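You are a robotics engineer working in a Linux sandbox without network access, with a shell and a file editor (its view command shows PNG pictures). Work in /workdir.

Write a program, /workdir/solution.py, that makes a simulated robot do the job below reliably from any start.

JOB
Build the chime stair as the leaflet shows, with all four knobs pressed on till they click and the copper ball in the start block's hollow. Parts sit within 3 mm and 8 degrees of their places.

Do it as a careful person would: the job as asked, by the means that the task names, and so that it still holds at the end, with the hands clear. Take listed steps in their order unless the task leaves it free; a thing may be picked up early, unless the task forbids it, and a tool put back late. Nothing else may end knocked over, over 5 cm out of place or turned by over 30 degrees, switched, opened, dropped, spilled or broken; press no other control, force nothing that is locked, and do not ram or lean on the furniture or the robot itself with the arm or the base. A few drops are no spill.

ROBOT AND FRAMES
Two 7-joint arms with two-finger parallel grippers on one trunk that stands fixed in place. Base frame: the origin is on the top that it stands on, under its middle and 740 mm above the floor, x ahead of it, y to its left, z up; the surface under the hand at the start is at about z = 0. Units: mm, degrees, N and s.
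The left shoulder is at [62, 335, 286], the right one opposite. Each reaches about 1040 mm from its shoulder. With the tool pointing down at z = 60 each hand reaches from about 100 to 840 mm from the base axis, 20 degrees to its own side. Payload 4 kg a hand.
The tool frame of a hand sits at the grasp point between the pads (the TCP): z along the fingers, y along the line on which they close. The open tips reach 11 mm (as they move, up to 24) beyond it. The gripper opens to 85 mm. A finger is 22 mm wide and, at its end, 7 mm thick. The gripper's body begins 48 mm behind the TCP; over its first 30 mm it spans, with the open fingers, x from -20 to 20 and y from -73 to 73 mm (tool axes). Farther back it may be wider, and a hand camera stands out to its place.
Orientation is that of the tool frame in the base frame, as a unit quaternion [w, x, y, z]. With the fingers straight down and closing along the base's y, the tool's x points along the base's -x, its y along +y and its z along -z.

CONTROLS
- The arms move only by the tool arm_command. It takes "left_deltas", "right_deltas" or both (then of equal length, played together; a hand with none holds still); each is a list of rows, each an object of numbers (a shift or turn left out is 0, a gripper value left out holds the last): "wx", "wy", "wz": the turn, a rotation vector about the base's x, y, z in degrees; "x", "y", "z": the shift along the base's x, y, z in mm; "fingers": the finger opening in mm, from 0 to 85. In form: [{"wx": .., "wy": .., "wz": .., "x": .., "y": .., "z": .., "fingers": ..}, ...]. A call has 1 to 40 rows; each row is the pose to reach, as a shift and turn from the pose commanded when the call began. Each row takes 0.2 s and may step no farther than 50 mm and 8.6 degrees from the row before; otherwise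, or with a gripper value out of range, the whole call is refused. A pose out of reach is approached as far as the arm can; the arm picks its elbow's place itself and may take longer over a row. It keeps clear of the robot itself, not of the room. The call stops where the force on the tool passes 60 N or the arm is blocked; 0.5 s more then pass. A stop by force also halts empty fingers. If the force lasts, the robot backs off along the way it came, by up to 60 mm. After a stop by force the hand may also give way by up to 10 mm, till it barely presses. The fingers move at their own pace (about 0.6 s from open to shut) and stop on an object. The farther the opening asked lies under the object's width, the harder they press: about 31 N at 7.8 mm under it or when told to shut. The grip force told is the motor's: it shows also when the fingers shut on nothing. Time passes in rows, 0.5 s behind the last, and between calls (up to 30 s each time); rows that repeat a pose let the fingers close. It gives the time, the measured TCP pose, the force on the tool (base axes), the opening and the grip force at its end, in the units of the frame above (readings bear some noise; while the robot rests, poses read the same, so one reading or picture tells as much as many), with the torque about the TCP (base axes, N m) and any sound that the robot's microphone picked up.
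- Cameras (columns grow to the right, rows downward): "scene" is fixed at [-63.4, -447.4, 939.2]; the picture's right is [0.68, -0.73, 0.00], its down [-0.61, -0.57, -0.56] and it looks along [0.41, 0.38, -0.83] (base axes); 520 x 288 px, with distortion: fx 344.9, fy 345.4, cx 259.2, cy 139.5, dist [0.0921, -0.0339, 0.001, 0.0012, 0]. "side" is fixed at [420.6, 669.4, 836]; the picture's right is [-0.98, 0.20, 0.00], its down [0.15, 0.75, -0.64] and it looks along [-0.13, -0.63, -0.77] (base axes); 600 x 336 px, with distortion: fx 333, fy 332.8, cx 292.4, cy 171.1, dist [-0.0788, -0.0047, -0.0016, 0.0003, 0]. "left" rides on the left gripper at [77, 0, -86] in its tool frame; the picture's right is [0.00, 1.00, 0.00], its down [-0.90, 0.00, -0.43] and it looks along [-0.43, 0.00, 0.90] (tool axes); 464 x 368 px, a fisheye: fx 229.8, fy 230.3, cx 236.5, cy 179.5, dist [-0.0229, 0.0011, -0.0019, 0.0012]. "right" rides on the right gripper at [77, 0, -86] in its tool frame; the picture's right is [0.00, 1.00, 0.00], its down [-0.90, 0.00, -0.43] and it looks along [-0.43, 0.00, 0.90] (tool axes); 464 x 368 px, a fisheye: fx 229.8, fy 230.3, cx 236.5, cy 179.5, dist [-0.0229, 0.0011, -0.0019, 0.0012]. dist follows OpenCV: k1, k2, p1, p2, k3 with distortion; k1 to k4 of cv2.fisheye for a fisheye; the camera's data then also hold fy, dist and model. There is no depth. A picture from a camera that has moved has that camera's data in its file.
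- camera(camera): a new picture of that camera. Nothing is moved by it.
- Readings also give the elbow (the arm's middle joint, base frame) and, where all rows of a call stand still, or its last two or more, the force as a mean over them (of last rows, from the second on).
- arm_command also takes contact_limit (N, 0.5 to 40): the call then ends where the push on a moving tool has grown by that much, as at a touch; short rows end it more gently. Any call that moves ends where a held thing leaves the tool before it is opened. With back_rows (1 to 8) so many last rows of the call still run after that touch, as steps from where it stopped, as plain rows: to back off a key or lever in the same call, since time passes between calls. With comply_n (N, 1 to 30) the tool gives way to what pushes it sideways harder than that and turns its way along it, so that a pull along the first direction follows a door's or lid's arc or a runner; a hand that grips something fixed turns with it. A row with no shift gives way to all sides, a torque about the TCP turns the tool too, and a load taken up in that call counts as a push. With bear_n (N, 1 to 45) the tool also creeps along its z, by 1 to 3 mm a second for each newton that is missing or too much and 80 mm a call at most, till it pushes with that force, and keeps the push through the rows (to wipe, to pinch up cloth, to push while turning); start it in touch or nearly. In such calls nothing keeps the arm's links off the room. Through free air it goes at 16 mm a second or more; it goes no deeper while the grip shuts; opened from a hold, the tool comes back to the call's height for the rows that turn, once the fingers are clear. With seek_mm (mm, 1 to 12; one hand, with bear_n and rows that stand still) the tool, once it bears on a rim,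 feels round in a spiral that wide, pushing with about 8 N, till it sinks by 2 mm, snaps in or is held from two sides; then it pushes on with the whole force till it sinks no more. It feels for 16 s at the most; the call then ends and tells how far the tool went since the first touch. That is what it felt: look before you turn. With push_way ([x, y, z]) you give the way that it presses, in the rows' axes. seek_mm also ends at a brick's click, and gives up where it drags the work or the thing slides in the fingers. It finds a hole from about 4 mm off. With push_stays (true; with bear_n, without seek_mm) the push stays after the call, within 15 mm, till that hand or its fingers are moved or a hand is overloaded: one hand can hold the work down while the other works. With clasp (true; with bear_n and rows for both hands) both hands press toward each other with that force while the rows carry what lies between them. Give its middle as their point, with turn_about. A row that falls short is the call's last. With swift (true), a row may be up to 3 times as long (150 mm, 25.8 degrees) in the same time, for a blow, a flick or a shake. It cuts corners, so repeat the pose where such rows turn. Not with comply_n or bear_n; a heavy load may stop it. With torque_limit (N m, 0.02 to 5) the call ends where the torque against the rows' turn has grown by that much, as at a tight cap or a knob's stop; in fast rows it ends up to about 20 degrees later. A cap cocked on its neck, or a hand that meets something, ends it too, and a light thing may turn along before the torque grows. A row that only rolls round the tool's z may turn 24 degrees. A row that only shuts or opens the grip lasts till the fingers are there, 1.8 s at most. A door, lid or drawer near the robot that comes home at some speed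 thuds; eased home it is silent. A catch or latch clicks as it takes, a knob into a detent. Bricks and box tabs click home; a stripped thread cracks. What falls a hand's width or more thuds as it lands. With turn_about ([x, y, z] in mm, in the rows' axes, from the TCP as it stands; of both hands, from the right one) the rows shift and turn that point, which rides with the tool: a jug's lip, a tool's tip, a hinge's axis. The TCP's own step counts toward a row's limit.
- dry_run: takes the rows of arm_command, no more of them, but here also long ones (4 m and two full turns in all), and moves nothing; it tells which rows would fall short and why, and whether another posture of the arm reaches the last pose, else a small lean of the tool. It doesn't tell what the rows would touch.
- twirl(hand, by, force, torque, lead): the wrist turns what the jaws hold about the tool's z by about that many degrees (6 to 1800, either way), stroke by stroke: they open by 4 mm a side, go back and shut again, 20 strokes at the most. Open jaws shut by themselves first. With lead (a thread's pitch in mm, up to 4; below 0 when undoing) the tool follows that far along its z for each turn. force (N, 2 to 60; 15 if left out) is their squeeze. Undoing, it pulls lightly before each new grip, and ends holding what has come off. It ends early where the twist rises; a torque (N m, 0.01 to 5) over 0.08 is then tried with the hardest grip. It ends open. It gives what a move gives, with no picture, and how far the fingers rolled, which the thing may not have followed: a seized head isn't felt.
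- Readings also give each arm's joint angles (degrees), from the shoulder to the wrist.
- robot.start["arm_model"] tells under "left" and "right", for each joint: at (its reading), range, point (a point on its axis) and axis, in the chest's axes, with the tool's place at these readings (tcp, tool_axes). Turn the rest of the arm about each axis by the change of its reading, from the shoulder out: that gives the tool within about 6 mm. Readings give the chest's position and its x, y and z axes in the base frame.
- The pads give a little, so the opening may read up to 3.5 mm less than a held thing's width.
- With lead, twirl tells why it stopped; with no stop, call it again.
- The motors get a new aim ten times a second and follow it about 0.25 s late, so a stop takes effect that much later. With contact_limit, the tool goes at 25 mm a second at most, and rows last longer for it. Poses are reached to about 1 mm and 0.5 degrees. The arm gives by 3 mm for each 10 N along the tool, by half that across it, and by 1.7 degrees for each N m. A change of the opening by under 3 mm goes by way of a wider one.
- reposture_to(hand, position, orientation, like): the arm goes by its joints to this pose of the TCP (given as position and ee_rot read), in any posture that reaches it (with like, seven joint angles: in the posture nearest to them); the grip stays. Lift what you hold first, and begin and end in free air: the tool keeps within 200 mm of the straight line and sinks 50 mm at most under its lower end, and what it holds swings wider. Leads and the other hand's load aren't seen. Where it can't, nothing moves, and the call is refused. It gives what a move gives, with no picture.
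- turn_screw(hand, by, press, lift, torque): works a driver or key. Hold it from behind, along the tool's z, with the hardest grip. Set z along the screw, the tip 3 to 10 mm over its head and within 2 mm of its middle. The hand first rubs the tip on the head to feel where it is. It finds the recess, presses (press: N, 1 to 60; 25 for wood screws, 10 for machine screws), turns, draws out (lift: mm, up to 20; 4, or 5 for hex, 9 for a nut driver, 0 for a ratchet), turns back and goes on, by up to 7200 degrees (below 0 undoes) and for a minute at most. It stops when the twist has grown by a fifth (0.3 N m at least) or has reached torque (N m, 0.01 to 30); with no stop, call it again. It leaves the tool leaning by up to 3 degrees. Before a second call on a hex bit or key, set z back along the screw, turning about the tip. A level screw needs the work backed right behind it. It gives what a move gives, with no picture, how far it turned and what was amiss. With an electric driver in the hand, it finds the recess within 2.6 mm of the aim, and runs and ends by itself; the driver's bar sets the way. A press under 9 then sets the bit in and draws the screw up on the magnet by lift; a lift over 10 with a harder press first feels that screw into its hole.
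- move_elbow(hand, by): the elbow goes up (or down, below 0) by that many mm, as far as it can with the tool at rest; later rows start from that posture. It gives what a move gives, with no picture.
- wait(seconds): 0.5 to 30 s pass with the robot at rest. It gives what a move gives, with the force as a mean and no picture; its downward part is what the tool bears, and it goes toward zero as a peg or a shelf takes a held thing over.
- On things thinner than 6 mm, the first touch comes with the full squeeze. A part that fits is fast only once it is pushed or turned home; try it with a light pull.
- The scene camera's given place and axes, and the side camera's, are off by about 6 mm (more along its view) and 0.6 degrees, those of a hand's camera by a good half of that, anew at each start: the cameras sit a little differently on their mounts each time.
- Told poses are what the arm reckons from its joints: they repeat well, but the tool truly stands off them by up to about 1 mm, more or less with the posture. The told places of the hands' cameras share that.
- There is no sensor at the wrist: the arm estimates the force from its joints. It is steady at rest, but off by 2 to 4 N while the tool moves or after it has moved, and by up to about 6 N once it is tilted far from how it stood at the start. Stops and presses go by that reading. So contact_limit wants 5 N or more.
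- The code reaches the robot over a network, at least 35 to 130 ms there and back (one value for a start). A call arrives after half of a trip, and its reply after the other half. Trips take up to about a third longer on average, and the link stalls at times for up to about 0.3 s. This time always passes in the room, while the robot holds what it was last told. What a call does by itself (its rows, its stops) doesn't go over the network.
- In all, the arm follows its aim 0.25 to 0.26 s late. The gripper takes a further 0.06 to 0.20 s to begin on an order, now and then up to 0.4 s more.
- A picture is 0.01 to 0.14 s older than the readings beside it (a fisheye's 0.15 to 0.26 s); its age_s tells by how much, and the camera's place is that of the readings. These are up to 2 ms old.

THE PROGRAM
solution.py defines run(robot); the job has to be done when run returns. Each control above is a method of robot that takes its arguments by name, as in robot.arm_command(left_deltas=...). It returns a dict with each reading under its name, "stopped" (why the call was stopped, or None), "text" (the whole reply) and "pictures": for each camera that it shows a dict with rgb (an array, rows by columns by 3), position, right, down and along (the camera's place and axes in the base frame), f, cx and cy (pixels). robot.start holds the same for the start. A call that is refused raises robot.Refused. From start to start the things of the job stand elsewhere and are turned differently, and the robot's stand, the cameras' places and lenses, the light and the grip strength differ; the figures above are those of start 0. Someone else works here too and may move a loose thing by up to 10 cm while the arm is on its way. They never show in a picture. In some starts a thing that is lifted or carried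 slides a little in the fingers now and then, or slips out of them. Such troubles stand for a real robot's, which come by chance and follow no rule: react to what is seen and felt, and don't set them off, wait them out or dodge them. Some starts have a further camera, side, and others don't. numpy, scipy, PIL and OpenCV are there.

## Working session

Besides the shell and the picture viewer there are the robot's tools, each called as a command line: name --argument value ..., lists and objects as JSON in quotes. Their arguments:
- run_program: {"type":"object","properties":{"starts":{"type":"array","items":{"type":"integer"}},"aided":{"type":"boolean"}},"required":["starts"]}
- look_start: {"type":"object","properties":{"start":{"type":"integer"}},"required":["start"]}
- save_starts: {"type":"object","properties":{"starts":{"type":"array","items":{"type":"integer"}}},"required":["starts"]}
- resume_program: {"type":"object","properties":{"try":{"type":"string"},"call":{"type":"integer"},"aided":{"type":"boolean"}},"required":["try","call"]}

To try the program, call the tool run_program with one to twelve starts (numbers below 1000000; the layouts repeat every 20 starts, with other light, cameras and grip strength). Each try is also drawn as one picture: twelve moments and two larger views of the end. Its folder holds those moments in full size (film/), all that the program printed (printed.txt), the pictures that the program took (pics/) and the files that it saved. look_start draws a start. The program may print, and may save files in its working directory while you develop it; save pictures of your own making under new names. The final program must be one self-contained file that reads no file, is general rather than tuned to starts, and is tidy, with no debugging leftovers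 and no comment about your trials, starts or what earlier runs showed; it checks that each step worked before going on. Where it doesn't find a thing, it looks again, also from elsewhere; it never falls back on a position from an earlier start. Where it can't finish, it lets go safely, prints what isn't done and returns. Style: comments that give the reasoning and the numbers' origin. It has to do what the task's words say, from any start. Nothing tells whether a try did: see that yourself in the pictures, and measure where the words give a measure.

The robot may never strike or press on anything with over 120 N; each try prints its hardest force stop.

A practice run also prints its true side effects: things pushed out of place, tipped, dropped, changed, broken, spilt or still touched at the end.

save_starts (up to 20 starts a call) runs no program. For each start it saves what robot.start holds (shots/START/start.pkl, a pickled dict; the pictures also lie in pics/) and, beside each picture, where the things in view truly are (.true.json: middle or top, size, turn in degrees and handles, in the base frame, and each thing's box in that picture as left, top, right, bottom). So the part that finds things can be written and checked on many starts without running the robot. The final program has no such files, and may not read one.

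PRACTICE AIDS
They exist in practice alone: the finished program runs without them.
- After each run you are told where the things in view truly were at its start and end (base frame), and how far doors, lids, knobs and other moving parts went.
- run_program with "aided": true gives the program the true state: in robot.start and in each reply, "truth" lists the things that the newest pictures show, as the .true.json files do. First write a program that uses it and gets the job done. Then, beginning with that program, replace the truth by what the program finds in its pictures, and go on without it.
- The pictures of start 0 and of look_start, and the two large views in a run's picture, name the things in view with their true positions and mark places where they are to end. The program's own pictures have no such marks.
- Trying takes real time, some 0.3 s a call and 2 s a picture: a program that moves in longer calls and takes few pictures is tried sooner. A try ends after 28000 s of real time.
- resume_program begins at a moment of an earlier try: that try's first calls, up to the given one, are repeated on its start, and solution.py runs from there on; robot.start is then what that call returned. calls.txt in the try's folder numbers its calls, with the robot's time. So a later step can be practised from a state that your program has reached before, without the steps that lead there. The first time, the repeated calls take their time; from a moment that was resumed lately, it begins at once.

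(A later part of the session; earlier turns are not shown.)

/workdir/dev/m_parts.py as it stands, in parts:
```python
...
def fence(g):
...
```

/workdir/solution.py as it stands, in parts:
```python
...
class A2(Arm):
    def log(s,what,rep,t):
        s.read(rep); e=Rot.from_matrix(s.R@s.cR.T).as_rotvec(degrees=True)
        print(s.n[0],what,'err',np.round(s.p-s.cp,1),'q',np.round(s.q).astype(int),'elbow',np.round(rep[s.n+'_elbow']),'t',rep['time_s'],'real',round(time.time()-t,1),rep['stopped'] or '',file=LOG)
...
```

```bash
cd /workdir; ls runs; cat runs/005*/log.txt
```

```text
002_start0
003_start0
004_start0
005_start1
005_start2
005_start3
005_start4
l post err [ 0.4  0.  -0.2] q [ 13   6  -5 110   1  64  72] elbow [103. 326. 704.] t 4.2 real 4.0 
r post err [0.4 0.3 0.3] q [ 21   6   4 110   0  65  73] elbow [ 102. -320.  704.] t 15.7 real 11.5 
r to [ 330. -420.  260.] err [-0.1 -0.6  0. ] q [  1   0  20 116   0  64 109] elbow [  61. -336.  707.] t 17.5 real 1.8 
l to [326.  -7. 160.] err [ 0.1 -0.5 -0.7] q [ 36  28 -23 102  13  53 107] elbow [223. 221. 658.] t 20.3 real 3.4 
l to [326.  -7. 160.] err [ 0.1  0.  -0.1] q [ 50  26  -2 102   1  52  39] elbow [183. 193. 664.] t 23.1 real 3.2 
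l to [326.  -7. 160.] err [ 0.2  0.3 -0.5] q [ 64  26  18 104 -10  52 -30] elbow [145. 164. 663.] t 25.9 real 3.5 
l to [326.  -7. 160.] err [ 0.   0.1 -0.2] q [ 79  29  39 104 -22  55 -98] elbow [107. 128. 652.] t 28.7 real 2.4 
l elbow err [ 0.3  0.  -0.1] q [  75   28   34  104  -19   54 -101] elbow [117. 137. 656.] t 29.8 real 1.4 
l to [326.  -7. 220.] err [ 0.2 -0.1 -0.3] q [55 21  4 97 -2 62  2] elbow [153. 208. 678.] t 33.5 real 4.1 
l to [370. 400. 260.] err [-0.4  0.1 -0.2] q [ -5   4   9 111  -1  64 104] elbow [ 91. 338. 705.] t 36.5 real 2.7 
l to [370 420 260] err [0.2 0.3 0.2] q [ -7   5  11 111  -1  64 108] elbow [ 96. 340. 705.] t 37.5 real 1.5 
l elbow err [0.1 0.1 0.2] q [ -7   5  10 111  -1  64 108] elbow [ 96. 340. 705.] t 38.3 real 1.1 
r to [326.  -7. 160.] err [-0.3  0.4  0.2] q [ 38  26 -16 104   9  51 112] elbow [ 206. -222.  665.] t 41.2 real 2.7 
r to [326.  -7. 160.] err [0.  0.1 0.1] q [ 52  25   2 105  -1  51  41] elbow [ 173. -196.  668.] t 44.0 real 2.7 
r to [326.  -7. 160.] err [ 0.3 -0.1 -0.1] q [ 66  25  22 105 -12  52 -28] elbow [ 138. -166.  665.] t 46.8 real 4.1 
r to [326.  -7. 160.] err [ 0.1 -0.1 -0.3] q [ 81  29  43 106 -24  55 -96] elbow [ 101. -127.  652.] t 49.6 real 4.5 
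r elbow err [0.4 0.  0.2] q [  62   25   16  105   -9   52 -111] elbow [ 149. -175.  667.] t 51.4 real 2.6 
r to [326.  -7. 220.] err [-0.3  0.3  0.3] q [ 42  20 -12  99   5  61  -4] elbow [ 172. -237.  681.] t 55.1 real 5.2 
r to [ 420. -250.  260.] err [-0.3  0.3  0.4] q [-20  15 -40 102  11  67  66] elbow [ 158. -373.  693.] t 57.2 real 2.3 
l post err [-0.1  0.4  0.1] q [ 17   6  -1 110   0  65  72] elbow [102. 323. 704.] t 4.1 real 4.2 
r post err [-0.2 -0.1 -0.1] q [ 17   6  -1 110   0  64  72] elbow [ 102. -323.  705.] t 15.9 real 11.7 
r to [ 330. -420.  260.] err [-0.7 -0.1  0. ] q [ -3   0  16 116   0  64 109] elbow [  59. -336.  707.] t 17.8 real 1.7 
l to [241.  13. 160.] err [-0.6 -0.3 -0.2] q [ 40  21 -27 114  13  48 107] elbow [179. 239. 679.] t 20.9 real 3.6 
l to [241.  13. 160.] err [ 0.  -0.5  0.4] q [ 54  19  -7 114   3  47  37] elbow [145. 222. 684.] t 23.7 real 3.8 
l to [241.  13. 160.] err [ 0.5 -0.1 -0.2] q [ 69  19  12 115  -5  47 -35] elbow [113. 205. 684.] t 26.5 real 3.3 
l to [241.  13. 160.] err [ 0.   0.3 -0.2] q [  84   20   31  115  -14   48 -105] elbow [ 81. 185. 680.] t 29.4 real 3.4 
l elbow err [0.1 0.3 0. ] q [  84   20   31  115  -14   48 -105] elbow [ 81. 185. 680.] t 30.3 real 0.5 
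l to [241.  13. 220.] err [0.2 0.4 0.2] q [ 64  13   5 109  -1  58   2] elbow [107. 246. 695.] t 34.0 real 5.0 
l to [370. 400. 260.] err [ 0.1  0.2 -0.4] q [ 19   4  34 112  -3  64 107] elbow [ 96. 325. 705.] t 37.0 real 4.4 
l to [370 420 260] err [-0.3  0.4 -0.2] q [ 16   5  36 111  -3  64 111] elbow [101. 325. 705.] t 38.1 real 0.7 
l elbow err [-0.2  0.2 -0.1] q [ 16   5  36 111  -3  64 111] elbow [101. 325. 705.] t 38.9 real 0.7 
r to [241.  13. 160.] err [-0.7 -0.1 -0.5] q [ 44  23 -24 110  12  49 108] elbow [ 182. -219.  673.] t 41.9 real 4.3 
r to [241.  13. 160.] err [0.3 0.5 0.6] q [ 59  22  -4 110   2  49  38] elbow [ 144. -201.  678.] t 44.7 real 2.9 
r to [241.  13. 160.] err [0.6 0.  0.3] q [ 74  21  16 111  -8  49 -32] elbow [ 109. -183.  677.] t 47.7 real 2.9 
r to [241.  13. 160.] err [-0.2 -0.2 -0.2] q [  87   23   34  111  -17   51 -102] elbow [  75. -161.  671.] t 50.5 real 3.5 
r elbow err [-0.2 -0.1  0.2] q [  78   22   22  111  -10   49 -109] elbow [  98. -176.  676.] t 51.9 real 1.1 
r to [241.  13. 220.] err [0.1 0.1 0.4] q [ 58  16  -5 104   2  59  -2] elbow [ 127. -234.  690.] t 55.7 real 5.3 
r to [ 420. -250.  260.] err [-0.1 -0.2 -0.5] q [ 17  11   6 103  -1  66  79] elbow [ 140. -311.  698.] t 58.0 real 4.0 
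l post err [-0.5  0.1 -0.3] q [ 14   6  -4 110   0  65  72] elbow [102. 325. 704.] t 4.1 real 4.4 
r post err [ 0.2  0.2 -0.2] q [ 20   6   2 110   0  64  72] elbow [ 101. -321.  705.] t 16.4 real 11.8 
r to [ 330. -420.  260.] err [-0.8 -0.6 -0.1] q [  0   0  19 116   0  64 109] elbow [  59. -336.  707.] t 18.2 real 2.3 
l to [238.  30. 160.] err [ 0.1 -0.4 -0.3] q [ 39  19 -26 116  11  47 109] elbow [170. 250. 684.] t 21.2 real 4.3 
l to [238.  30. 160.] err [-0.1 -0.3 -0.2] q [ 54  17  -7 117   3  46  37] elbow [138. 233. 688.] t 24.1 real 3.3 
l to [238.  30. 160.] err [-0.3 -0.3 -0.5] q [ 66  17   9 118  -4  46 -36] elbow [114. 220. 688.] t 26.9 real 3.7 
l to [238.  30. 160.] err [ 0.3 -0.3  0. ] q [  82   18   28  118  -12   47 -107] elbow [ 85. 200. 685.] t 29.7 real 2.8 
l elbow err [ 0.3 -0.3  0.1] q [  82   18   28  118  -12   47 -107] elbow [ 85. 200. 685.] t 30.6 real 0.6 
l to [238.  30. 220.] err [0.  0.1 0.4] q [ 63  11   4 111  -1  58   2] elbow [103. 259. 698.] t 34.4 real 4.9 
l to [370. 400. 260.] err [0.3 0.1 0.2] q [ 19   4  35 112  -3  64 107] elbow [ 95. 325. 705.] t 37.2 real 2.6 
l to [370 420 260] err [0.1 0.2 0.1] q [ 17   5  36 111  -3  64 111] elbow [101. 325. 705.] t 38.2 real 1.2 
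l elbow err [0.1 0.  0.2] q [ 17   5  36 111  -3  64 111] elbow [101. 325. 705.] t 39.1 real 0.7 
r to [238.  30. 160.] err [ 1.   0.  -0.1] q [ 46  25 -24 107  13  50 108] elbow [ 186. -209.  669.] t 43.0 real 4.8 
r to [238.  30. 160.] err [0.  0.1 0. ] q [ 59  23  -6 108   3  50  38] elbow [ 149. -192.  673.] t 46.6 real 3.3 
r to [238.  30. 160.] err [-0.4  0.3 -0.2] q [ 74  23  15 108  -7  50 -33] elbow [ 109. -173.  673.] t 49.4 real 2.8 
r to [238.  30. 160.] err [-0.1 -0.1 -0.2] q [  89   25   35  109  -18   52 -102] elbow [  70. -150.  666.] t 52.3 real 2.4 
r elbow err [0.1 0.  0. ] q [  83   24   26  109  -13   50 -106] elbow [  87. -161.  670.] t 53.5 real 1.0 
r to [238.  30. 220.] err [-0.4  0.2  0.1] q [ 62  18  -2 102   1  60  -1] elbow [ 124. -219.  687.] t 57.3 real 5.2 
r to [ 420. -250.  260.] err [-0.2 -0.3 -0.4] q [ 20  11   9 103  -2  66  80] elbow [ 140. -307.  698.] t 59.7 real 3.3 
l post err [-0.5  0.  -0.4] q [ 19   6   2 110   0  64  73] elbow [101. 322. 705.] t 4.0 real 3.8 
r post err [ 0.  -0.1  0.6] q [ 22   6   5 110  -1  65  73] elbow [ 101. -320.  705.] t 15.2 real 11.0 
r to [ 330. -520.  260.] err [-0.3 -0.3  0.2] q [-10   6  28 110  -3  65 130] elbow [ 107. -345.  704.] t 17.5 real 2.4 
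l to [ 320. -105.  160.] err [-0.2 -0.2  0.2] q [ 45  37 -24  86  16  61 106] elbow [243. 157. 623.] t 20.6 real 4.0 
l to [ 320. -105.  160.] err [-0.5 -0.4  0.3] q [56 35 -5 86  3 59 38] elbow [198. 135. 632.] t 23.5 real 3.3 
l to [ 320. -105.  160.] err [ 0.4 -0.2 -0.6] q [ 69  35  16  87 -11  59 -30] elbow [153. 107. 630.] t 26.3 real 3.7 
l to [ 320. -105.  160.] err [ 0.   0.2 -0.1] q [  82   38   37   88  -24   62 -100] elbow [105.  73. 616.] t 29.2 real 4.2 
l elbow err [-0.1  0.2  0.2] q [  67   34   14   87   -9   59 -113] elbow [157. 111. 632.] t 30.9 real 1.8 
l to [ 320. -105.  220.] err [ 0.1 -0.3  0.4] q [ 49  32 -17  81  10  68  -8] elbow [209. 167. 644.] t 34.6 real 4.2 
l to [370. 300. 260.] err [-0.3  1.1 -0.2] q [ -3   4  -9 112   0  64  84] elbow [ 88. 337. 706.] t 37.4 real 4.7 
l to [370 420 260] err [-0.1  0.4 -0.4] q [-16   5   1 110   0  65 107] elbow [ 97. 346. 705.] t 38.9 real 1.9 
l elbow err [-0.1  0.  -0.2] q [-16   5   1 110   0  65 106] elbow [ 96. 346. 705.] t 39.7 real 1.2 
r to [ 320. -105.  160.] err [-0.5  0.5 -0.3] q [ 32  17 -11 117   5  46 115] elbow [ 168. -270.  688.] t 42.6 real 3.6 
r to [ 320. -105.  160.] err [-0.1  0.2 -0.2] q [ 44  16   4 118  -2  46  42] elbow [ 150. -251.  689.] t 45.5 real 4.0 
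r to [ 320. -105.  160.] err [-0.6  0.2  0.1] q [ 58  17  22 119  -9  46 -30] elbow [ 130. -229.  688.] t 48.3 real 4.0 
r to [ 320. -105.  160.] err [-0.4  0.3 -0.3] q [  72   19   39  119  -16   47 -102] elbow [ 110. -201.  683.] t 51.1 real 3.7 
r elbow err [-0.3  0.4 -0.1] q [  60   17   24  119   -9   46 -109] elbow [ 128. -225.  688.] t 52.6 real 2.1 
r to [ 320. -105.  220.] err [0.2 0.  0.3] q [ 42  11   1 112   0  57   0] elbow [ 122. -282.  699.] t 56.4 real 3.4 
r to [ 420. -350.  260.] err [ 0.2 -0.7  0.2] q [-36  14 -40 103  10  66  83] elbow [ 135. -394.  695.] t 58.9 real 4.7 
```

```bash
cd /workdir
ls runs; ls runs/005_start1/pics | grep png | tr '\n' ' '
```

```text
002_start0
003_start0
004_start0
005_start1
005_start2
005_start3
005_start4
000_left.png 000_right.png 000_scene.png 000_side.png 004_left.png 005_right.png 007_right.png 009_left.png 012_left.png 014_left.png 017_left.png 022_left.png 026_right.png 029_right.png 031_right.png 034_right.png 039_right.png 
```

run_program --starts '[5,7,8,9,10,13,16,17,18,19]' --aided true

```text
start 5: the program ran to its end; ended at 57 s after 32 calls; force stops 0; side effects: none; picture: runs/006_start5/film.png
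truly, at the start (base frame, mm): chime stair base middle [270.0, -55.0, 11.0], turned -90.0 degrees; stepped stringer middle [358.0, 266.0, 42.0], turned -89.0 degrees; stepped stringer middle [412.0, 267.0, 42.0], turned -89.0 degrees; start block middle [611.0, -319.0, 53.0], turned 160.0 degrees; end box middle [411.0, -13.0, 25.0], turned 147.0 degrees; red chime bar middle [236.0, 239.0, 16.0], turned -89.0 degrees; orange chime bar middle [234.0, 389.0, 16.0], turned -89.0 degrees; yellow chime bar middle [238.0, 139.0, 16.0], turned -89.0 degrees; green chime bar middle [235.0, 339.0, 16.0], turned -89.0 degrees; blue chime bar middle [237.0, 189.0, 16.0], turned -89.0 degrees; purple chime bar middle [235.0, 289.0, 16.0], turned -89.0 degrees; copper ball middle [136.0, -165.0, 6.0], turned 179.0 degrees; sloping fence middle [377.0, -360.0, 46.0], turned -90.0 degrees; sloping fence middle [431.0, -360.0, 46.0], turned -90.0 degrees; push-on knob middle [321.0, -542.0, 7.0], turned 172.0 degrees; push-on knob middle [160.0, -58.0, 7.0], turned 29.0 degrees
truly, at the end (base frame, mm): chime stair base middle [270.0, -55.0, 11.0], turned -90.0 degrees; stepped stringer middle [358.0, 266.0, 42.0], turned -89.0 degrees; stepped stringer middle [412.0, 267.0, 42.0], turned -89.0 degrees; start block middle [611.0, -319.0, 53.0], turned 160.0 degrees; end box middle [411.0, -13.0, 25.0], turned 147.0 degrees; red chime bar middle [236.0, 239.0, 16.0], turned -89.0 degrees; orange chime bar middle [234.0, 389.0, 16.0], turned -89.0 degrees; yellow chime bar middle [238.0, 139.0, 16.0], turned -89.0 degrees; green chime bar middle [235.0, 339.0, 16.0], turned -89.0 degrees; blue chime bar middle [237.0, 189.0, 16.0], turned -89.0 degrees; purple chime bar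 middle [235.0, 289.0, 16.0], turned -89.0 degrees; copper ball middle [136.0, -165.0, 6.0], turned 179.0 degrees; sloping fence middle [377.0, -360.0, 46.0], turned -90.0 degrees; sloping fence middle [431.0, -360.0, 46.0], turned -90.0 degrees; push-on knob middle [321.0, -542.0, 7.0], turned 172.0 degrees; push-on knob middle [160.0, -58.0, 7.0], turned 29.0 degrees
real 63.35335612297058 1798043190.8018384

start 7: the program ran to its end; ended at 58 s after 32 calls; force stops 0; side effects: none; picture: runs/006_start7/film.png
truly, at the start (base frame, mm): chime stair base middle [345.0, -26.0, 11.0], turned 177.0 degrees; stepped stringer middle [427.0, 250.0, 42.0], turned -90.0 degrees; stepped stringer middle [481.0, 250.0, 42.0], turned -90.0 degrees; start block middle [393.0, -163.0, 53.0], turned 162.0 degrees; end box middle [163.0, -324.0, 25.0], turned -67.0 degrees; red chime bar middle [305.0, 225.0, 16.0], turned -90.0 degrees; orange chime bar middle [305.0, 375.0, 16.0], turned -90.0 degrees; yellow chime bar middle [305.0, 125.0, 16.0], turned -90.0 degrees; green chime bar middle [305.0, 325.0, 16.0], turned -90.0 degrees; blue chime bar middle [305.0, 175.0, 16.0], turned -90.0 degrees; purple chime bar middle [305.0, 275.0, 16.0], turned -90.0 degrees; copper ball middle [150.0, -513.0, 6.0], turned -153.0 degrees; sloping fence middle [427.0, -360.0, 46.0], turned -90.0 degrees; sloping fence middle [481.0, -360.0, 46.0], turned -90.0 degrees; push-on knob middle [453.0, -166.0, 7.0], turned 84.0 degrees; push-on knob middle [326.0, -409.0, 11.0], turned 93.0 degrees
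truly, at the end (base frame, mm): chime stair base middle [345.0, -26.0, 11.0], turned 177.0 degrees; stepped stringer middle [427.0, 250.0, 42.0], turned -90.0 degrees; stepped stringer middle [481.0, 250.0, 42.0], turned -90.0 degrees; start block middle [393.0, -163.0, 53.0], turned 162.0 degrees; end box middle [163.0, -324.0, 25.0], turned -67.0 degrees; red chime bar middle [305.0, 225.0, 16.0], turned -90.0 degrees; orange chime bar middle [305.0, 375.0, 16.0], turned -90.0 degrees; yellow chime bar middle [305.0, 125.0, 16.0], turned -90.0 degrees; green chime bar middle [305.0, 325.0, 16.0], turned -90.0 degrees; blue chime bar middle [305.0, 175.0, 16.0], turned -90.0 degrees; purple chime bar middle [305.0, 275.0, 16.0], turned -90.0 degrees; sloping fence middle [427.0, -360.0, 46.0], turned -90.0 degrees; sloping fence middle [481.0, -360.0, 46.0], turned -90.0 degrees; push-on knob middle [453.0, -166.0, 7.0], turned 84.0 degrees; push-on knob middle [326.0, -409.0, 11.0], turned 93.0 degrees; push-on knob middle [226.0, -538.0, 7.0], turned -52.0 degrees
real 61.9311089515686 1798043241.1769083

start 8: the program ran to its end; ended at 50 s after 32 calls; force stops 0; side effects: none; picture: runs/006_start8/film.png
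truly, at the start (base frame, mm): chime stair base middle [219.0, 93.0, 11.0], turned -4.0 degrees; stepped stringer middle [359.0, 372.0, 42.0], turned -86.0 degrees; stepped stringer middle [413.0, 377.0, 42.0], turned -86.0 degrees; start block middle [303.0, -255.0, 57.0], turned 129.0 degrees; end box middle [190.0, -261.0, 29.0], turned -80.0 degrees; red chime bar middle [240.0, 338.0, 16.0], turned -86.0 degrees; orange chime bar middle [228.0, 488.0, 16.0], turned -86.0 degrees; yellow chime bar middle [247.0, 238.0, 16.0], turned -86.0 degrees; green chime bar middle [232.0, 438.0, 16.0], turned -86.0 degrees; blue chime bar middle [243.0, 288.0, 16.0], turned -86.0 degrees; purple chime bar middle [236.0, 388.0, 16.0], turned -86.0 degrees; copper ball middle [112.0, -187.0, 6.0], turned 40.0 degrees; sloping fence middle [365.0, -288.0, 46.0], turned -89.0 degrees; sloping fence middle [419.0, -287.0, 46.0], turned -89.0 degrees; push-on knob middle [395.0, -65.0, 7.0], turned 144.0 degrees; push-on knob middle [208.0, -360.0, 11.0], turned -57.0 degrees
truly, at the end (base frame, mm): chime stair base middle [219.0, 93.0, 11.0], turned -4.0 degrees; stepped stringer middle [359.0, 372.0, 42.0], turned -86.0 degrees; stepped stringer middle [413.0, 377.0, 42.0], turned -86.0 degrees; start block middle [303.0, -255.0, 57.0], turned 129.0 degrees; end box middle [190.0, -261.0, 29.0], turned -80.0 degrees; red chime bar middle [240.0, 338.0, 16.0], turned -86.0 degrees; orange chime bar middle [228.0, 488.0, 16.0], turned -86.0 degrees; yellow chime bar middle [247.0, 238.0, 16.0], turned -86.0 degrees; green chime bar middle [232.0, 438.0, 16.0], turned -86.0 degrees; blue chime bar middle [243.0, 288.0, 16.0], turned -86.0 degrees; purple chime bar middle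 [236.0, 388.0, 16.0], turned -86.0 degrees; copper ball middle [112.0, -187.0, 6.0], turned 40.0 degrees; sloping fence middle [365.0, -288.0, 46.0], turned -89.0 degrees; sloping fence middle [419.0, -287.0, 46.0], turned -89.0 degrees; push-on knob middle [395.0, -65.0, 7.0], turned 144.0 degrees; push-on knob middle [208.0, -360.0, 11.0], turned -57.0 degrees
real 60.12866497039795 1798043215.0686483

start 9: the program ran to its end; ended at 50 s after 32 calls; force stops 0; side effects: none; picture: runs/006_start9/film.png
truly, at the start (base frame, mm): chime stair base middle [228.0, 101.0, 11.0], turned 150.0 degrees; stepped stringer middle [421.0, 403.0, 42.0], turned -90.0 degrees; stepped stringer middle [475.0, 403.0, 42.0], turned -90.0 degrees; start block middle [283.0, -233.0, 57.0], turned 107.0 degrees; end box middle [468.0, -17.0, 25.0], turned -112.0 degrees; red chime bar middle [299.0, 378.0, 16.0], turned -90.0 degrees; orange chime bar middle [298.0, 528.0, 16.0], turned -90.0 degrees; yellow chime bar middle [299.0, 278.0, 16.0], turned -90.0 degrees; green chime bar middle [298.0, 478.0, 16.0], turned -90.0 degrees; blue chime bar middle [299.0, 328.0, 16.0], turned -90.0 degrees; purple chime bar middle [299.0, 428.0, 16.0], turned -90.0 degrees; copper ball middle [183.0, -77.0, 6.0], turned -5.0 degrees; sloping fence middle [427.0, -210.0, 46.0], turned -90.0 degrees; sloping fence middle [481.0, -210.0, 46.0], turned -90.0 degrees; push-on knob middle [385.0, -198.0, 11.0], turned -60.0 degrees; push-on knob middle [480.0, 149.0, 7.0], turned -48.0 degrees
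truly, at the end (base frame, mm): chime stair base middle [228.0, 101.0, 11.0], turned 150.0 degrees; stepped stringer middle [421.0, 403.0, 42.0], turned -90.0 degrees; stepped stringer middle [475.0, 403.0, 42.0], turned -90.0 degrees; start block middle [283.0, -233.0, 57.0], turned 107.0 degrees; end box middle [468.0, -17.0, 25.0], turned -112.0 degrees; red chime bar middle [299.0, 378.0, 16.0], turned -90.0 degrees; orange chime bar middle [298.0, 528.0, 16.0], turned -90.0 degrees; yellow chime bar middle [299.0, 278.0, 16.0], turned -90.0 degrees; green chime bar middle [298.0, 478.0, 16.0], turned -90.0 degrees; blue chime bar middle [299.0, 328.0, 16.0], turned -90.0 degrees; purple chime bar middle [299.0, 428.0, 16.0], turned -90.0 degrees; copper ball middle [183.0, -77.0, 6.0], turned -5.0 degrees; sloping fence middle [427.0, -210.0, 46.0], turned -90.0 degrees; sloping fence middle [481.0, -210.0, 46.0], turned -90.0 degrees; push-on knob middle [385.0, -198.0, 11.0], turned -60.0 degrees; push-on knob middle [480.0, 149.0, 7.0], turned -48.0 degrees
real 59.26720929145813 1798043190.8778017

start 10: the program ran to its end; ended at 55 s after 32 calls; force stops 0; side effects: none; picture: runs/006_start10/film.png
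truly, at the start (base frame, mm): chime stair base middle [330.0, 197.0, 11.0], turned -94.0 degrees; stepped stringer middle [400.0, 537.0, 42.0], turned -82.0 degrees; stepped stringer middle [454.0, 544.0, 42.0], turned -82.0 degrees; start block middle [179.0, 31.0, 53.0], turned 175.0 degrees; end box middle [135.0, -241.0, 25.0], turned 49.0 degrees; red chime bar middle [283.0, 496.0, 16.0], turned -82.0 degrees; orange chime bar middle [263.0, 645.0, 16.0], turned -82.0 degrees; yellow chime bar middle [296.0, 397.0, 16.0], turned -82.0 degrees; green chime bar middle [270.0, 595.0, 16.0], turned -82.0 degrees; blue chime bar middle [289.0, 447.0, 16.0], turned -82.0 degrees; purple chime bar middle [276.0, 546.0, 16.0], turned -82.0 degrees; copper ball middle [212.0, 101.0, 6.0], turned 130.0 degrees; sloping fence middle [427.0, -110.0, 46.0], turned -90.0 degrees; sloping fence middle [481.0, -110.0, 46.0], turned -90.0 degrees; push-on knob middle [332.0, -243.0, 11.0], turned 2.0 degrees; push-on knob middle [490.0, 156.0, 7.0], turned 23.0 degrees
truly, at the end (base frame, mm): chime stair base middle [330.0, 197.0, 11.0], turned -94.0 degrees; stepped stringer middle [400.0, 537.0, 42.0], turned -82.0 degrees; stepped stringer middle [454.0, 544.0, 42.0], turned -82.0 degrees; start block middle [179.0, 31.0, 53.0], turned 175.0 degrees; end box middle [135.0, -241.0, 25.0], turned 49.0 degrees; red chime bar middle [283.0, 496.0, 16.0], turned -82.0 degrees; orange chime bar middle [263.0, 645.0, 16.0], turned -82.0 degrees; yellow chime bar middle [296.0, 397.0, 16.0], turned -82.0 degrees; green chime bar middle [270.0, 595.0, 16.0], turned -82.0 degrees; blue chime bar middle [289.0, 447.0, 16.0], turned -82.0 degrees; purple chime bar middle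 [276.0, 546.0, 16.0], turned -82.0 degrees; copper ball middle [212.0, 101.0, 6.0], turned 130.0 degrees; sloping fence middle [427.0, -110.0, 46.0], turned -90.0 degrees; sloping fence middle [481.0, -110.0, 46.0], turned -90.0 degrees; push-on knob middle [332.0, -243.0, 11.0], turned 2.0 degrees; push-on knob middle [490.0, 156.0, 7.0], turned 23.0 degrees
real 63.10846209526062 1798043216.2865198

start 13: the program ran to its end; ended at 52 s after 32 calls; force stops 0; side effects: none; picture: runs/006_start13/film.png
truly, at the start (base frame, mm): chime stair base middle [231.0, 19.0, 11.0], turned 1.0 degrees; stepped stringer middle [408.0, 316.0, 42.0], turned -86.0 degrees; stepped stringer middle [462.0, 320.0, 42.0], turned -86.0 degrees; start block middle [165.0, -441.0, 53.0], turned 97.0 degrees; end box middle [328.0, -327.0, 29.0], turned 123.0 degrees; red chime bar middle [288.0, 283.0, 16.0], turned -86.0 degrees; orange chime bar middle [278.0, 433.0, 16.0], turned -86.0 degrees; yellow chime bar middle [294.0, 183.0, 16.0], turned -86.0 degrees; green chime bar middle [281.0, 383.0, 16.0], turned -86.0 degrees; blue chime bar middle [291.0, 233.0, 16.0], turned -86.0 degrees; purple chime bar middle [284.0, 333.0, 16.0], turned -86.0 degrees; copper ball middle [383.0, -405.0, 10.0], turned -109.0 degrees; sloping fence middle [427.0, -310.0, 46.0], turned -90.0 degrees; sloping fence middle [481.0, -310.0, 46.0], turned -90.0 degrees; push-on knob middle [615.0, -316.0, 7.0], turned 122.0 degrees; push-on knob middle [362.0, -542.0, 7.0], turned 139.0 degrees
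truly, at the end (base frame, mm): chime stair base middle [231.0, 19.0, 11.0], turned 1.0 degrees; stepped stringer middle [408.0, 316.0, 42.0], turned -86.0 degrees; stepped stringer middle [462.0, 320.0, 42.0], turned -86.0 degrees; start block middle [165.0, -441.0, 53.0], turned 97.0 degrees; end box middle [328.0, -327.0, 29.0], turned 123.0 degrees; red chime bar middle [288.0, 283.0, 16.0], turned -86.0 degrees; orange chime bar middle [278.0, 433.0, 16.0], turned -86.0 degrees; yellow chime bar middle [294.0, 183.0, 16.0], turned -86.0 degrees; green chime bar middle [281.0, 383.0, 16.0], turned -86.0 degrees; blue chime bar middle [291.0, 233.0, 16.0], turned -86.0 degrees; purple chime bar middle [284.0, 333.0, 16.0], turned -86.0 degrees; sloping fence middle [427.0, -310.0, 46.0], turned -90.0 degrees; sloping fence middle [481.0, -310.0, 46.0], turned -90.0 degrees; push-on knob middle [615.0, -316.0, 7.0], turned 122.0 degrees; push-on knob middle [362.0, -542.0, 7.0], turned 139.0 degrees; push-on knob middle [374.0, -177.0, 11.0], turned 39.0 degrees
real 59.09407114982605 1798043190.7953465

start 16: the program ran to its end; ended at 52 s after 32 calls; force stops 0; side effects: none; picture: runs/006_start16/film.png
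truly, at the start (base frame, mm): chime stair base middle [240.0, 99.0, 11.0], turned 174.0 degrees; stepped stringer middle [401.0, 390.0, 42.0], turned -85.0 degrees; stepped stringer middle [455.0, 394.0, 42.0], turned -85.0 degrees; start block middle [639.0, -176.0, 53.0], turned -32.0 degrees; end box middle [353.0, -280.0, 29.0], turned 10.0 degrees; red chime bar middle [281.0, 355.0, 16.0], turned -85.0 degrees; orange chime bar middle [269.0, 505.0, 16.0], turned -85.0 degrees; yellow chime bar middle [290.0, 255.0, 16.0], turned -85.0 degrees; green chime bar middle [273.0, 455.0, 16.0], turned -85.0 degrees; blue chime bar middle [286.0, 305.0, 16.0], turned -85.0 degrees; purple chime bar middle [277.0, 405.0, 16.0], turned -85.0 degrees; copper ball middle [300.0, -237.0, 10.0], turned 32.0 degrees; sloping fence middle [427.0, -210.0, 46.0], turned -90.0 degrees; sloping fence middle [481.0, -210.0, 46.0], turned -90.0 degrees; push-on knob middle [179.0, -96.0, 7.0], turned -178.0 degrees; push-on knob middle [432.0, -82.0, 11.0], turned -96.0 degrees
truly, at the end (base frame, mm): chime stair base middle [240.0, 99.0, 11.0], turned 174.0 degrees; stepped stringer middle [401.0, 390.0, 42.0], turned -85.0 degrees; stepped stringer middle [455.0, 394.0, 42.0], turned -85.0 degrees; start block middle [639.0, -176.0, 53.0], turned -32.0 degrees; end box middle [353.0, -280.0, 29.0], turned 10.0 degrees; red chime bar middle [281.0, 355.0, 16.0], turned -85.0 degrees; orange chime bar middle [269.0, 505.0, 16.0], turned -85.0 degrees; yellow chime bar middle [290.0, 255.0, 16.0], turned -85.0 degrees; green chime bar middle [273.0, 455.0, 16.0], turned -85.0 degrees; blue chime bar middle [286.0, 305.0, 16.0], turned -85.0 degrees; purple chime bar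 middle [277.0, 405.0, 16.0], turned -85.0 degrees; sloping fence middle [427.0, -210.0, 46.0], turned -90.0 degrees; sloping fence middle [481.0, -210.0, 46.0], turned -90.0 degrees; push-on knob middle [179.0, -96.0, 7.0], turned -178.0 degrees; push-on knob middle [432.0, -82.0, 11.0], turned -96.0 degrees; push-on knob middle [297.0, -405.0, 7.0], turned 53.0 degrees
real 59.96023392677307 1798043214.2134893

start 17: the program ran to its end; ended at 61 s after 32 calls; force stops 0; side effects: none; picture: runs/006_start17/film.png
truly, at the start (base frame, mm): chime stair base middle [362.0, -118.0, 11.0], turned 149.0 degrees; stepped stringer middle [414.0, 217.0, 42.0], turned -87.0 degrees; stepped stringer middle [468.0, 220.0, 42.0], turned -87.0 degrees; start block middle [305.0, -338.0, 57.0], turned -64.0 degrees; end box middle [637.0, -361.0, 25.0], turned -83.0 degrees; red chime bar middle [294.0, 185.0, 16.0], turned -87.0 degrees; orange chime bar middle [285.0, 334.0, 16.0], turned -87.0 degrees; yellow chime bar middle [300.0, 85.0, 16.0], turned -87.0 degrees; green chime bar middle [288.0, 284.0, 16.0], turned -87.0 degrees; blue chime bar middle [297.0, 135.0, 16.0], turned -87.0 degrees; purple chime bar middle [291.0, 235.0, 16.0], turned -87.0 degrees; copper ball middle [211.0, -582.0, 6.0], turned 170.0 degrees; sloping fence middle [427.0, -410.0, 46.0], turned -90.0 degrees; sloping fence middle [481.0, -410.0, 46.0], turned -90.0 degrees; push-on knob middle [175.0, -395.0, 7.0], turned -4.0 degrees; push-on knob middle [298.0, -443.0, 11.0], turned -46.0 degrees
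truly, at the end (base frame, mm): chime stair base middle [362.0, -118.0, 11.0], turned 149.0 degrees; stepped stringer middle [414.0, 217.0, 42.0], turned -87.0 degrees; stepped stringer middle [468.0, 220.0, 42.0], turned -87.0 degrees; start block middle [305.0, -338.0, 57.0], turned -64.0 degrees; end box middle [637.0, -361.0, 25.0], turned -83.0 degrees; red chime bar middle [294.0, 185.0, 16.0], turned -87.0 degrees; orange chime bar middle [285.0, 334.0, 16.0], turned -87.0 degrees; yellow chime bar middle [300.0, 85.0, 16.0], turned -87.0 degrees; green chime bar middle [288.0, 284.0, 16.0], turned -87.0 degrees; blue chime bar middle [297.0, 135.0, 16.0], turned -87.0 degrees; purple chime bar middle [291.0, 235.0, 16.0], turned -87.0 degrees; sloping fence middle [427.0, -410.0, 46.0], turned -90.0 degrees; sloping fence middle [481.0, -410.0, 46.0], turned -90.0 degrees; push-on knob middle [175.0, -395.0, 7.0], turned -4.0 degrees; push-on knob middle [298.0, -443.0, 11.0], turned -46.0 degrees; push-on knob middle [184.0, -171.0, 7.0], turned 174.0 degrees
real 63.51305818557739 1798043215.6509547

start 18: the program ran to its end; ended at 53 s after 32 calls; force stops 0; side effects: none; picture: runs/006_start18/film.png
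truly, at the start (base frame, mm): chime stair base middle [306.0, 50.0, 11.0], turned -26.0 degrees; stepped stringer middle [361.0, 350.0, 42.0], turned -89.0 degrees; stepped stringer middle [415.0, 351.0, 42.0], turned -89.0 degrees; start block middle [130.0, -206.0, 53.0], turned 130.0 degrees; end box middle [346.0, -317.0, 29.0], turned -125.0 degrees; red chime bar middle [239.0, 323.0, 16.0], turned -89.0 degrees; orange chime bar middle [237.0, 473.0, 16.0], turned -89.0 degrees; yellow chime bar middle [241.0, 223.0, 16.0], turned -89.0 degrees; green chime bar middle [238.0, 423.0, 16.0], turned -89.0 degrees; blue chime bar middle [240.0, 273.0, 16.0], turned -89.0 degrees; purple chime bar middle [238.0, 373.0, 16.0], turned -89.0 degrees; copper ball middle [394.0, -254.0, 10.0], turned 101.0 degrees; sloping fence middle [310.0, -213.0, 46.0], turned 0.0 degrees; sloping fence middle [310.0, -159.0, 46.0], turned 0.0 degrees; push-on knob middle [381.0, -105.0, 7.0], turned -99.0 degrees; push-on knob middle [470.0, -243.0, 7.0], turned 120.0 degrees
truly, at the end (base frame, mm): chime stair base middle [306.0, 50.0, 11.0], turned -26.0 degrees; stepped stringer middle [361.0, 350.0, 42.0], turned -89.0 degrees; stepped stringer middle [415.0, 351.0, 42.0], turned -89.0 degrees; start block middle [130.0, -206.0, 53.0], turned 130.0 degrees; end box middle [346.0, -317.0, 29.0], turned -125.0 degrees; red chime bar middle [239.0, 323.0, 16.0], turned -89.0 degrees; orange chime bar middle [237.0, 473.0, 16.0], turned -89.0 degrees; yellow chime bar middle [241.0, 223.0, 16.0], turned -89.0 degrees; green chime bar middle [238.0, 423.0, 16.0], turned -89.0 degrees; blue chime bar middle [240.0, 273.0, 16.0], turned -89.0 degrees; purple chime bar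 middle [238.0, 373.0, 16.0], turned -89.0 degrees; copper ball middle [394.0, -254.0, 10.0], turned 101.0 degrees; sloping fence middle [310.0, -213.0, 46.0], turned 0.0 degrees; sloping fence middle [310.0, -159.0, 46.0], turned 0.0 degrees; push-on knob middle [381.0, -105.0, 7.0], turned -99.0 degrees; push-on knob middle [470.0, -243.0, 7.0], turned 120.0 degrees
real 59.02642107009888 1798043242.968031

start 19: the program ran to its end; ended at 52 s after 32 calls; force stops 0; side effects: none; picture: runs/006_start19/film.png
truly, at the start (base frame, mm): chime stair base middle [341.0, -110.0, 11.0], turned -91.0 degrees; stepped stringer middle [402.0, 243.0, 42.0], turned -83.0 degrees; stepped stringer middle [456.0, 249.0, 42.0], turned -83.0 degrees; start block middle [164.0, -68.0, 53.0], turned -43.0 degrees; end box middle [189.0, -183.0, 25.0], turned -108.0 degrees; red chime bar middle [284.0, 204.0, 16.0], turned -83.0 degrees; orange chime bar middle [267.0, 353.0, 16.0], turned -83.0 degrees; yellow chime bar middle [295.0, 105.0, 16.0], turned -83.0 degrees; green chime bar middle [273.0, 303.0, 16.0], turned -83.0 degrees; blue chime bar middle [290.0, 154.0, 16.0], turned -83.0 degrees; purple chime bar middle [278.0, 254.0, 16.0], turned -83.0 degrees; copper ball middle [261.0, -598.0, 6.0], turned 68.0 degrees; sloping fence middle [427.0, -410.0, 46.0], turned -90.0 degrees; sloping fence middle [481.0, -410.0, 46.0], turned -90.0 degrees; push-on knob middle [257.0, -526.0, 11.0], turned -21.0 degrees; push-on knob middle [454.0, -241.0, 7.0], turned -86.0 degrees
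truly, at the end (base frame, mm): chime stair base middle [341.0, -110.0, 11.0], turned -91.0 degrees; stepped stringer middle [402.0, 243.0, 42.0], turned -83.0 degrees; stepped stringer middle [456.0, 249.0, 42.0], turned -83.0 degrees; start block middle [164.0, -68.0, 53.0], turned -43.0 degrees; end box middle [189.0, -183.0, 25.0], turned -108.0 degrees; red chime bar middle [284.0, 204.0, 16.0], turned -83.0 degrees; orange chime bar middle [267.0, 353.0, 16.0], turned -83.0 degrees; yellow chime bar middle [295.0, 105.0, 16.0], turned -83.0 degrees; green chime bar middle [273.0, 303.0, 16.0], turned -83.0 degrees; blue chime bar middle [290.0, 154.0, 16.0], turned -83.0 degrees; purple chime bar middle [278.0, 254.0, 16.0], turned -83.0 degrees; sloping fence middle [427.0, -410.0, 46.0], turned -90.0 degrees; sloping fence middle [481.0, -410.0, 46.0], turned -90.0 degrees; push-on knob middle [257.0, -526.0, 11.0], turned -21.0 degrees; push-on knob middle [454.0, -241.0, 7.0], turned -86.0 degrees; push-on knob middle [465.0, -118.0, 7.0], turned 55.0 degrees
real 61.1362464427948 1798043190.8136885
```

```bash
cd /workdir && ls && ls dev runs
```

```text
dev
pics
runs
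shots
solution.py
start0
tools_show.py
dev:
fit0.py
he003.npy
kin0.py
lib0.py
m_base.py
m_parts.py
t1.py
util.py

runs:
002_start0
003_start0
004_start0
005_start1
005_start2
005_start3
005_start4
006_start10
006_start13
006_start16
006_start17
006_start18
006_start19
006_start5
006_start7
006_start8
006_start9
```

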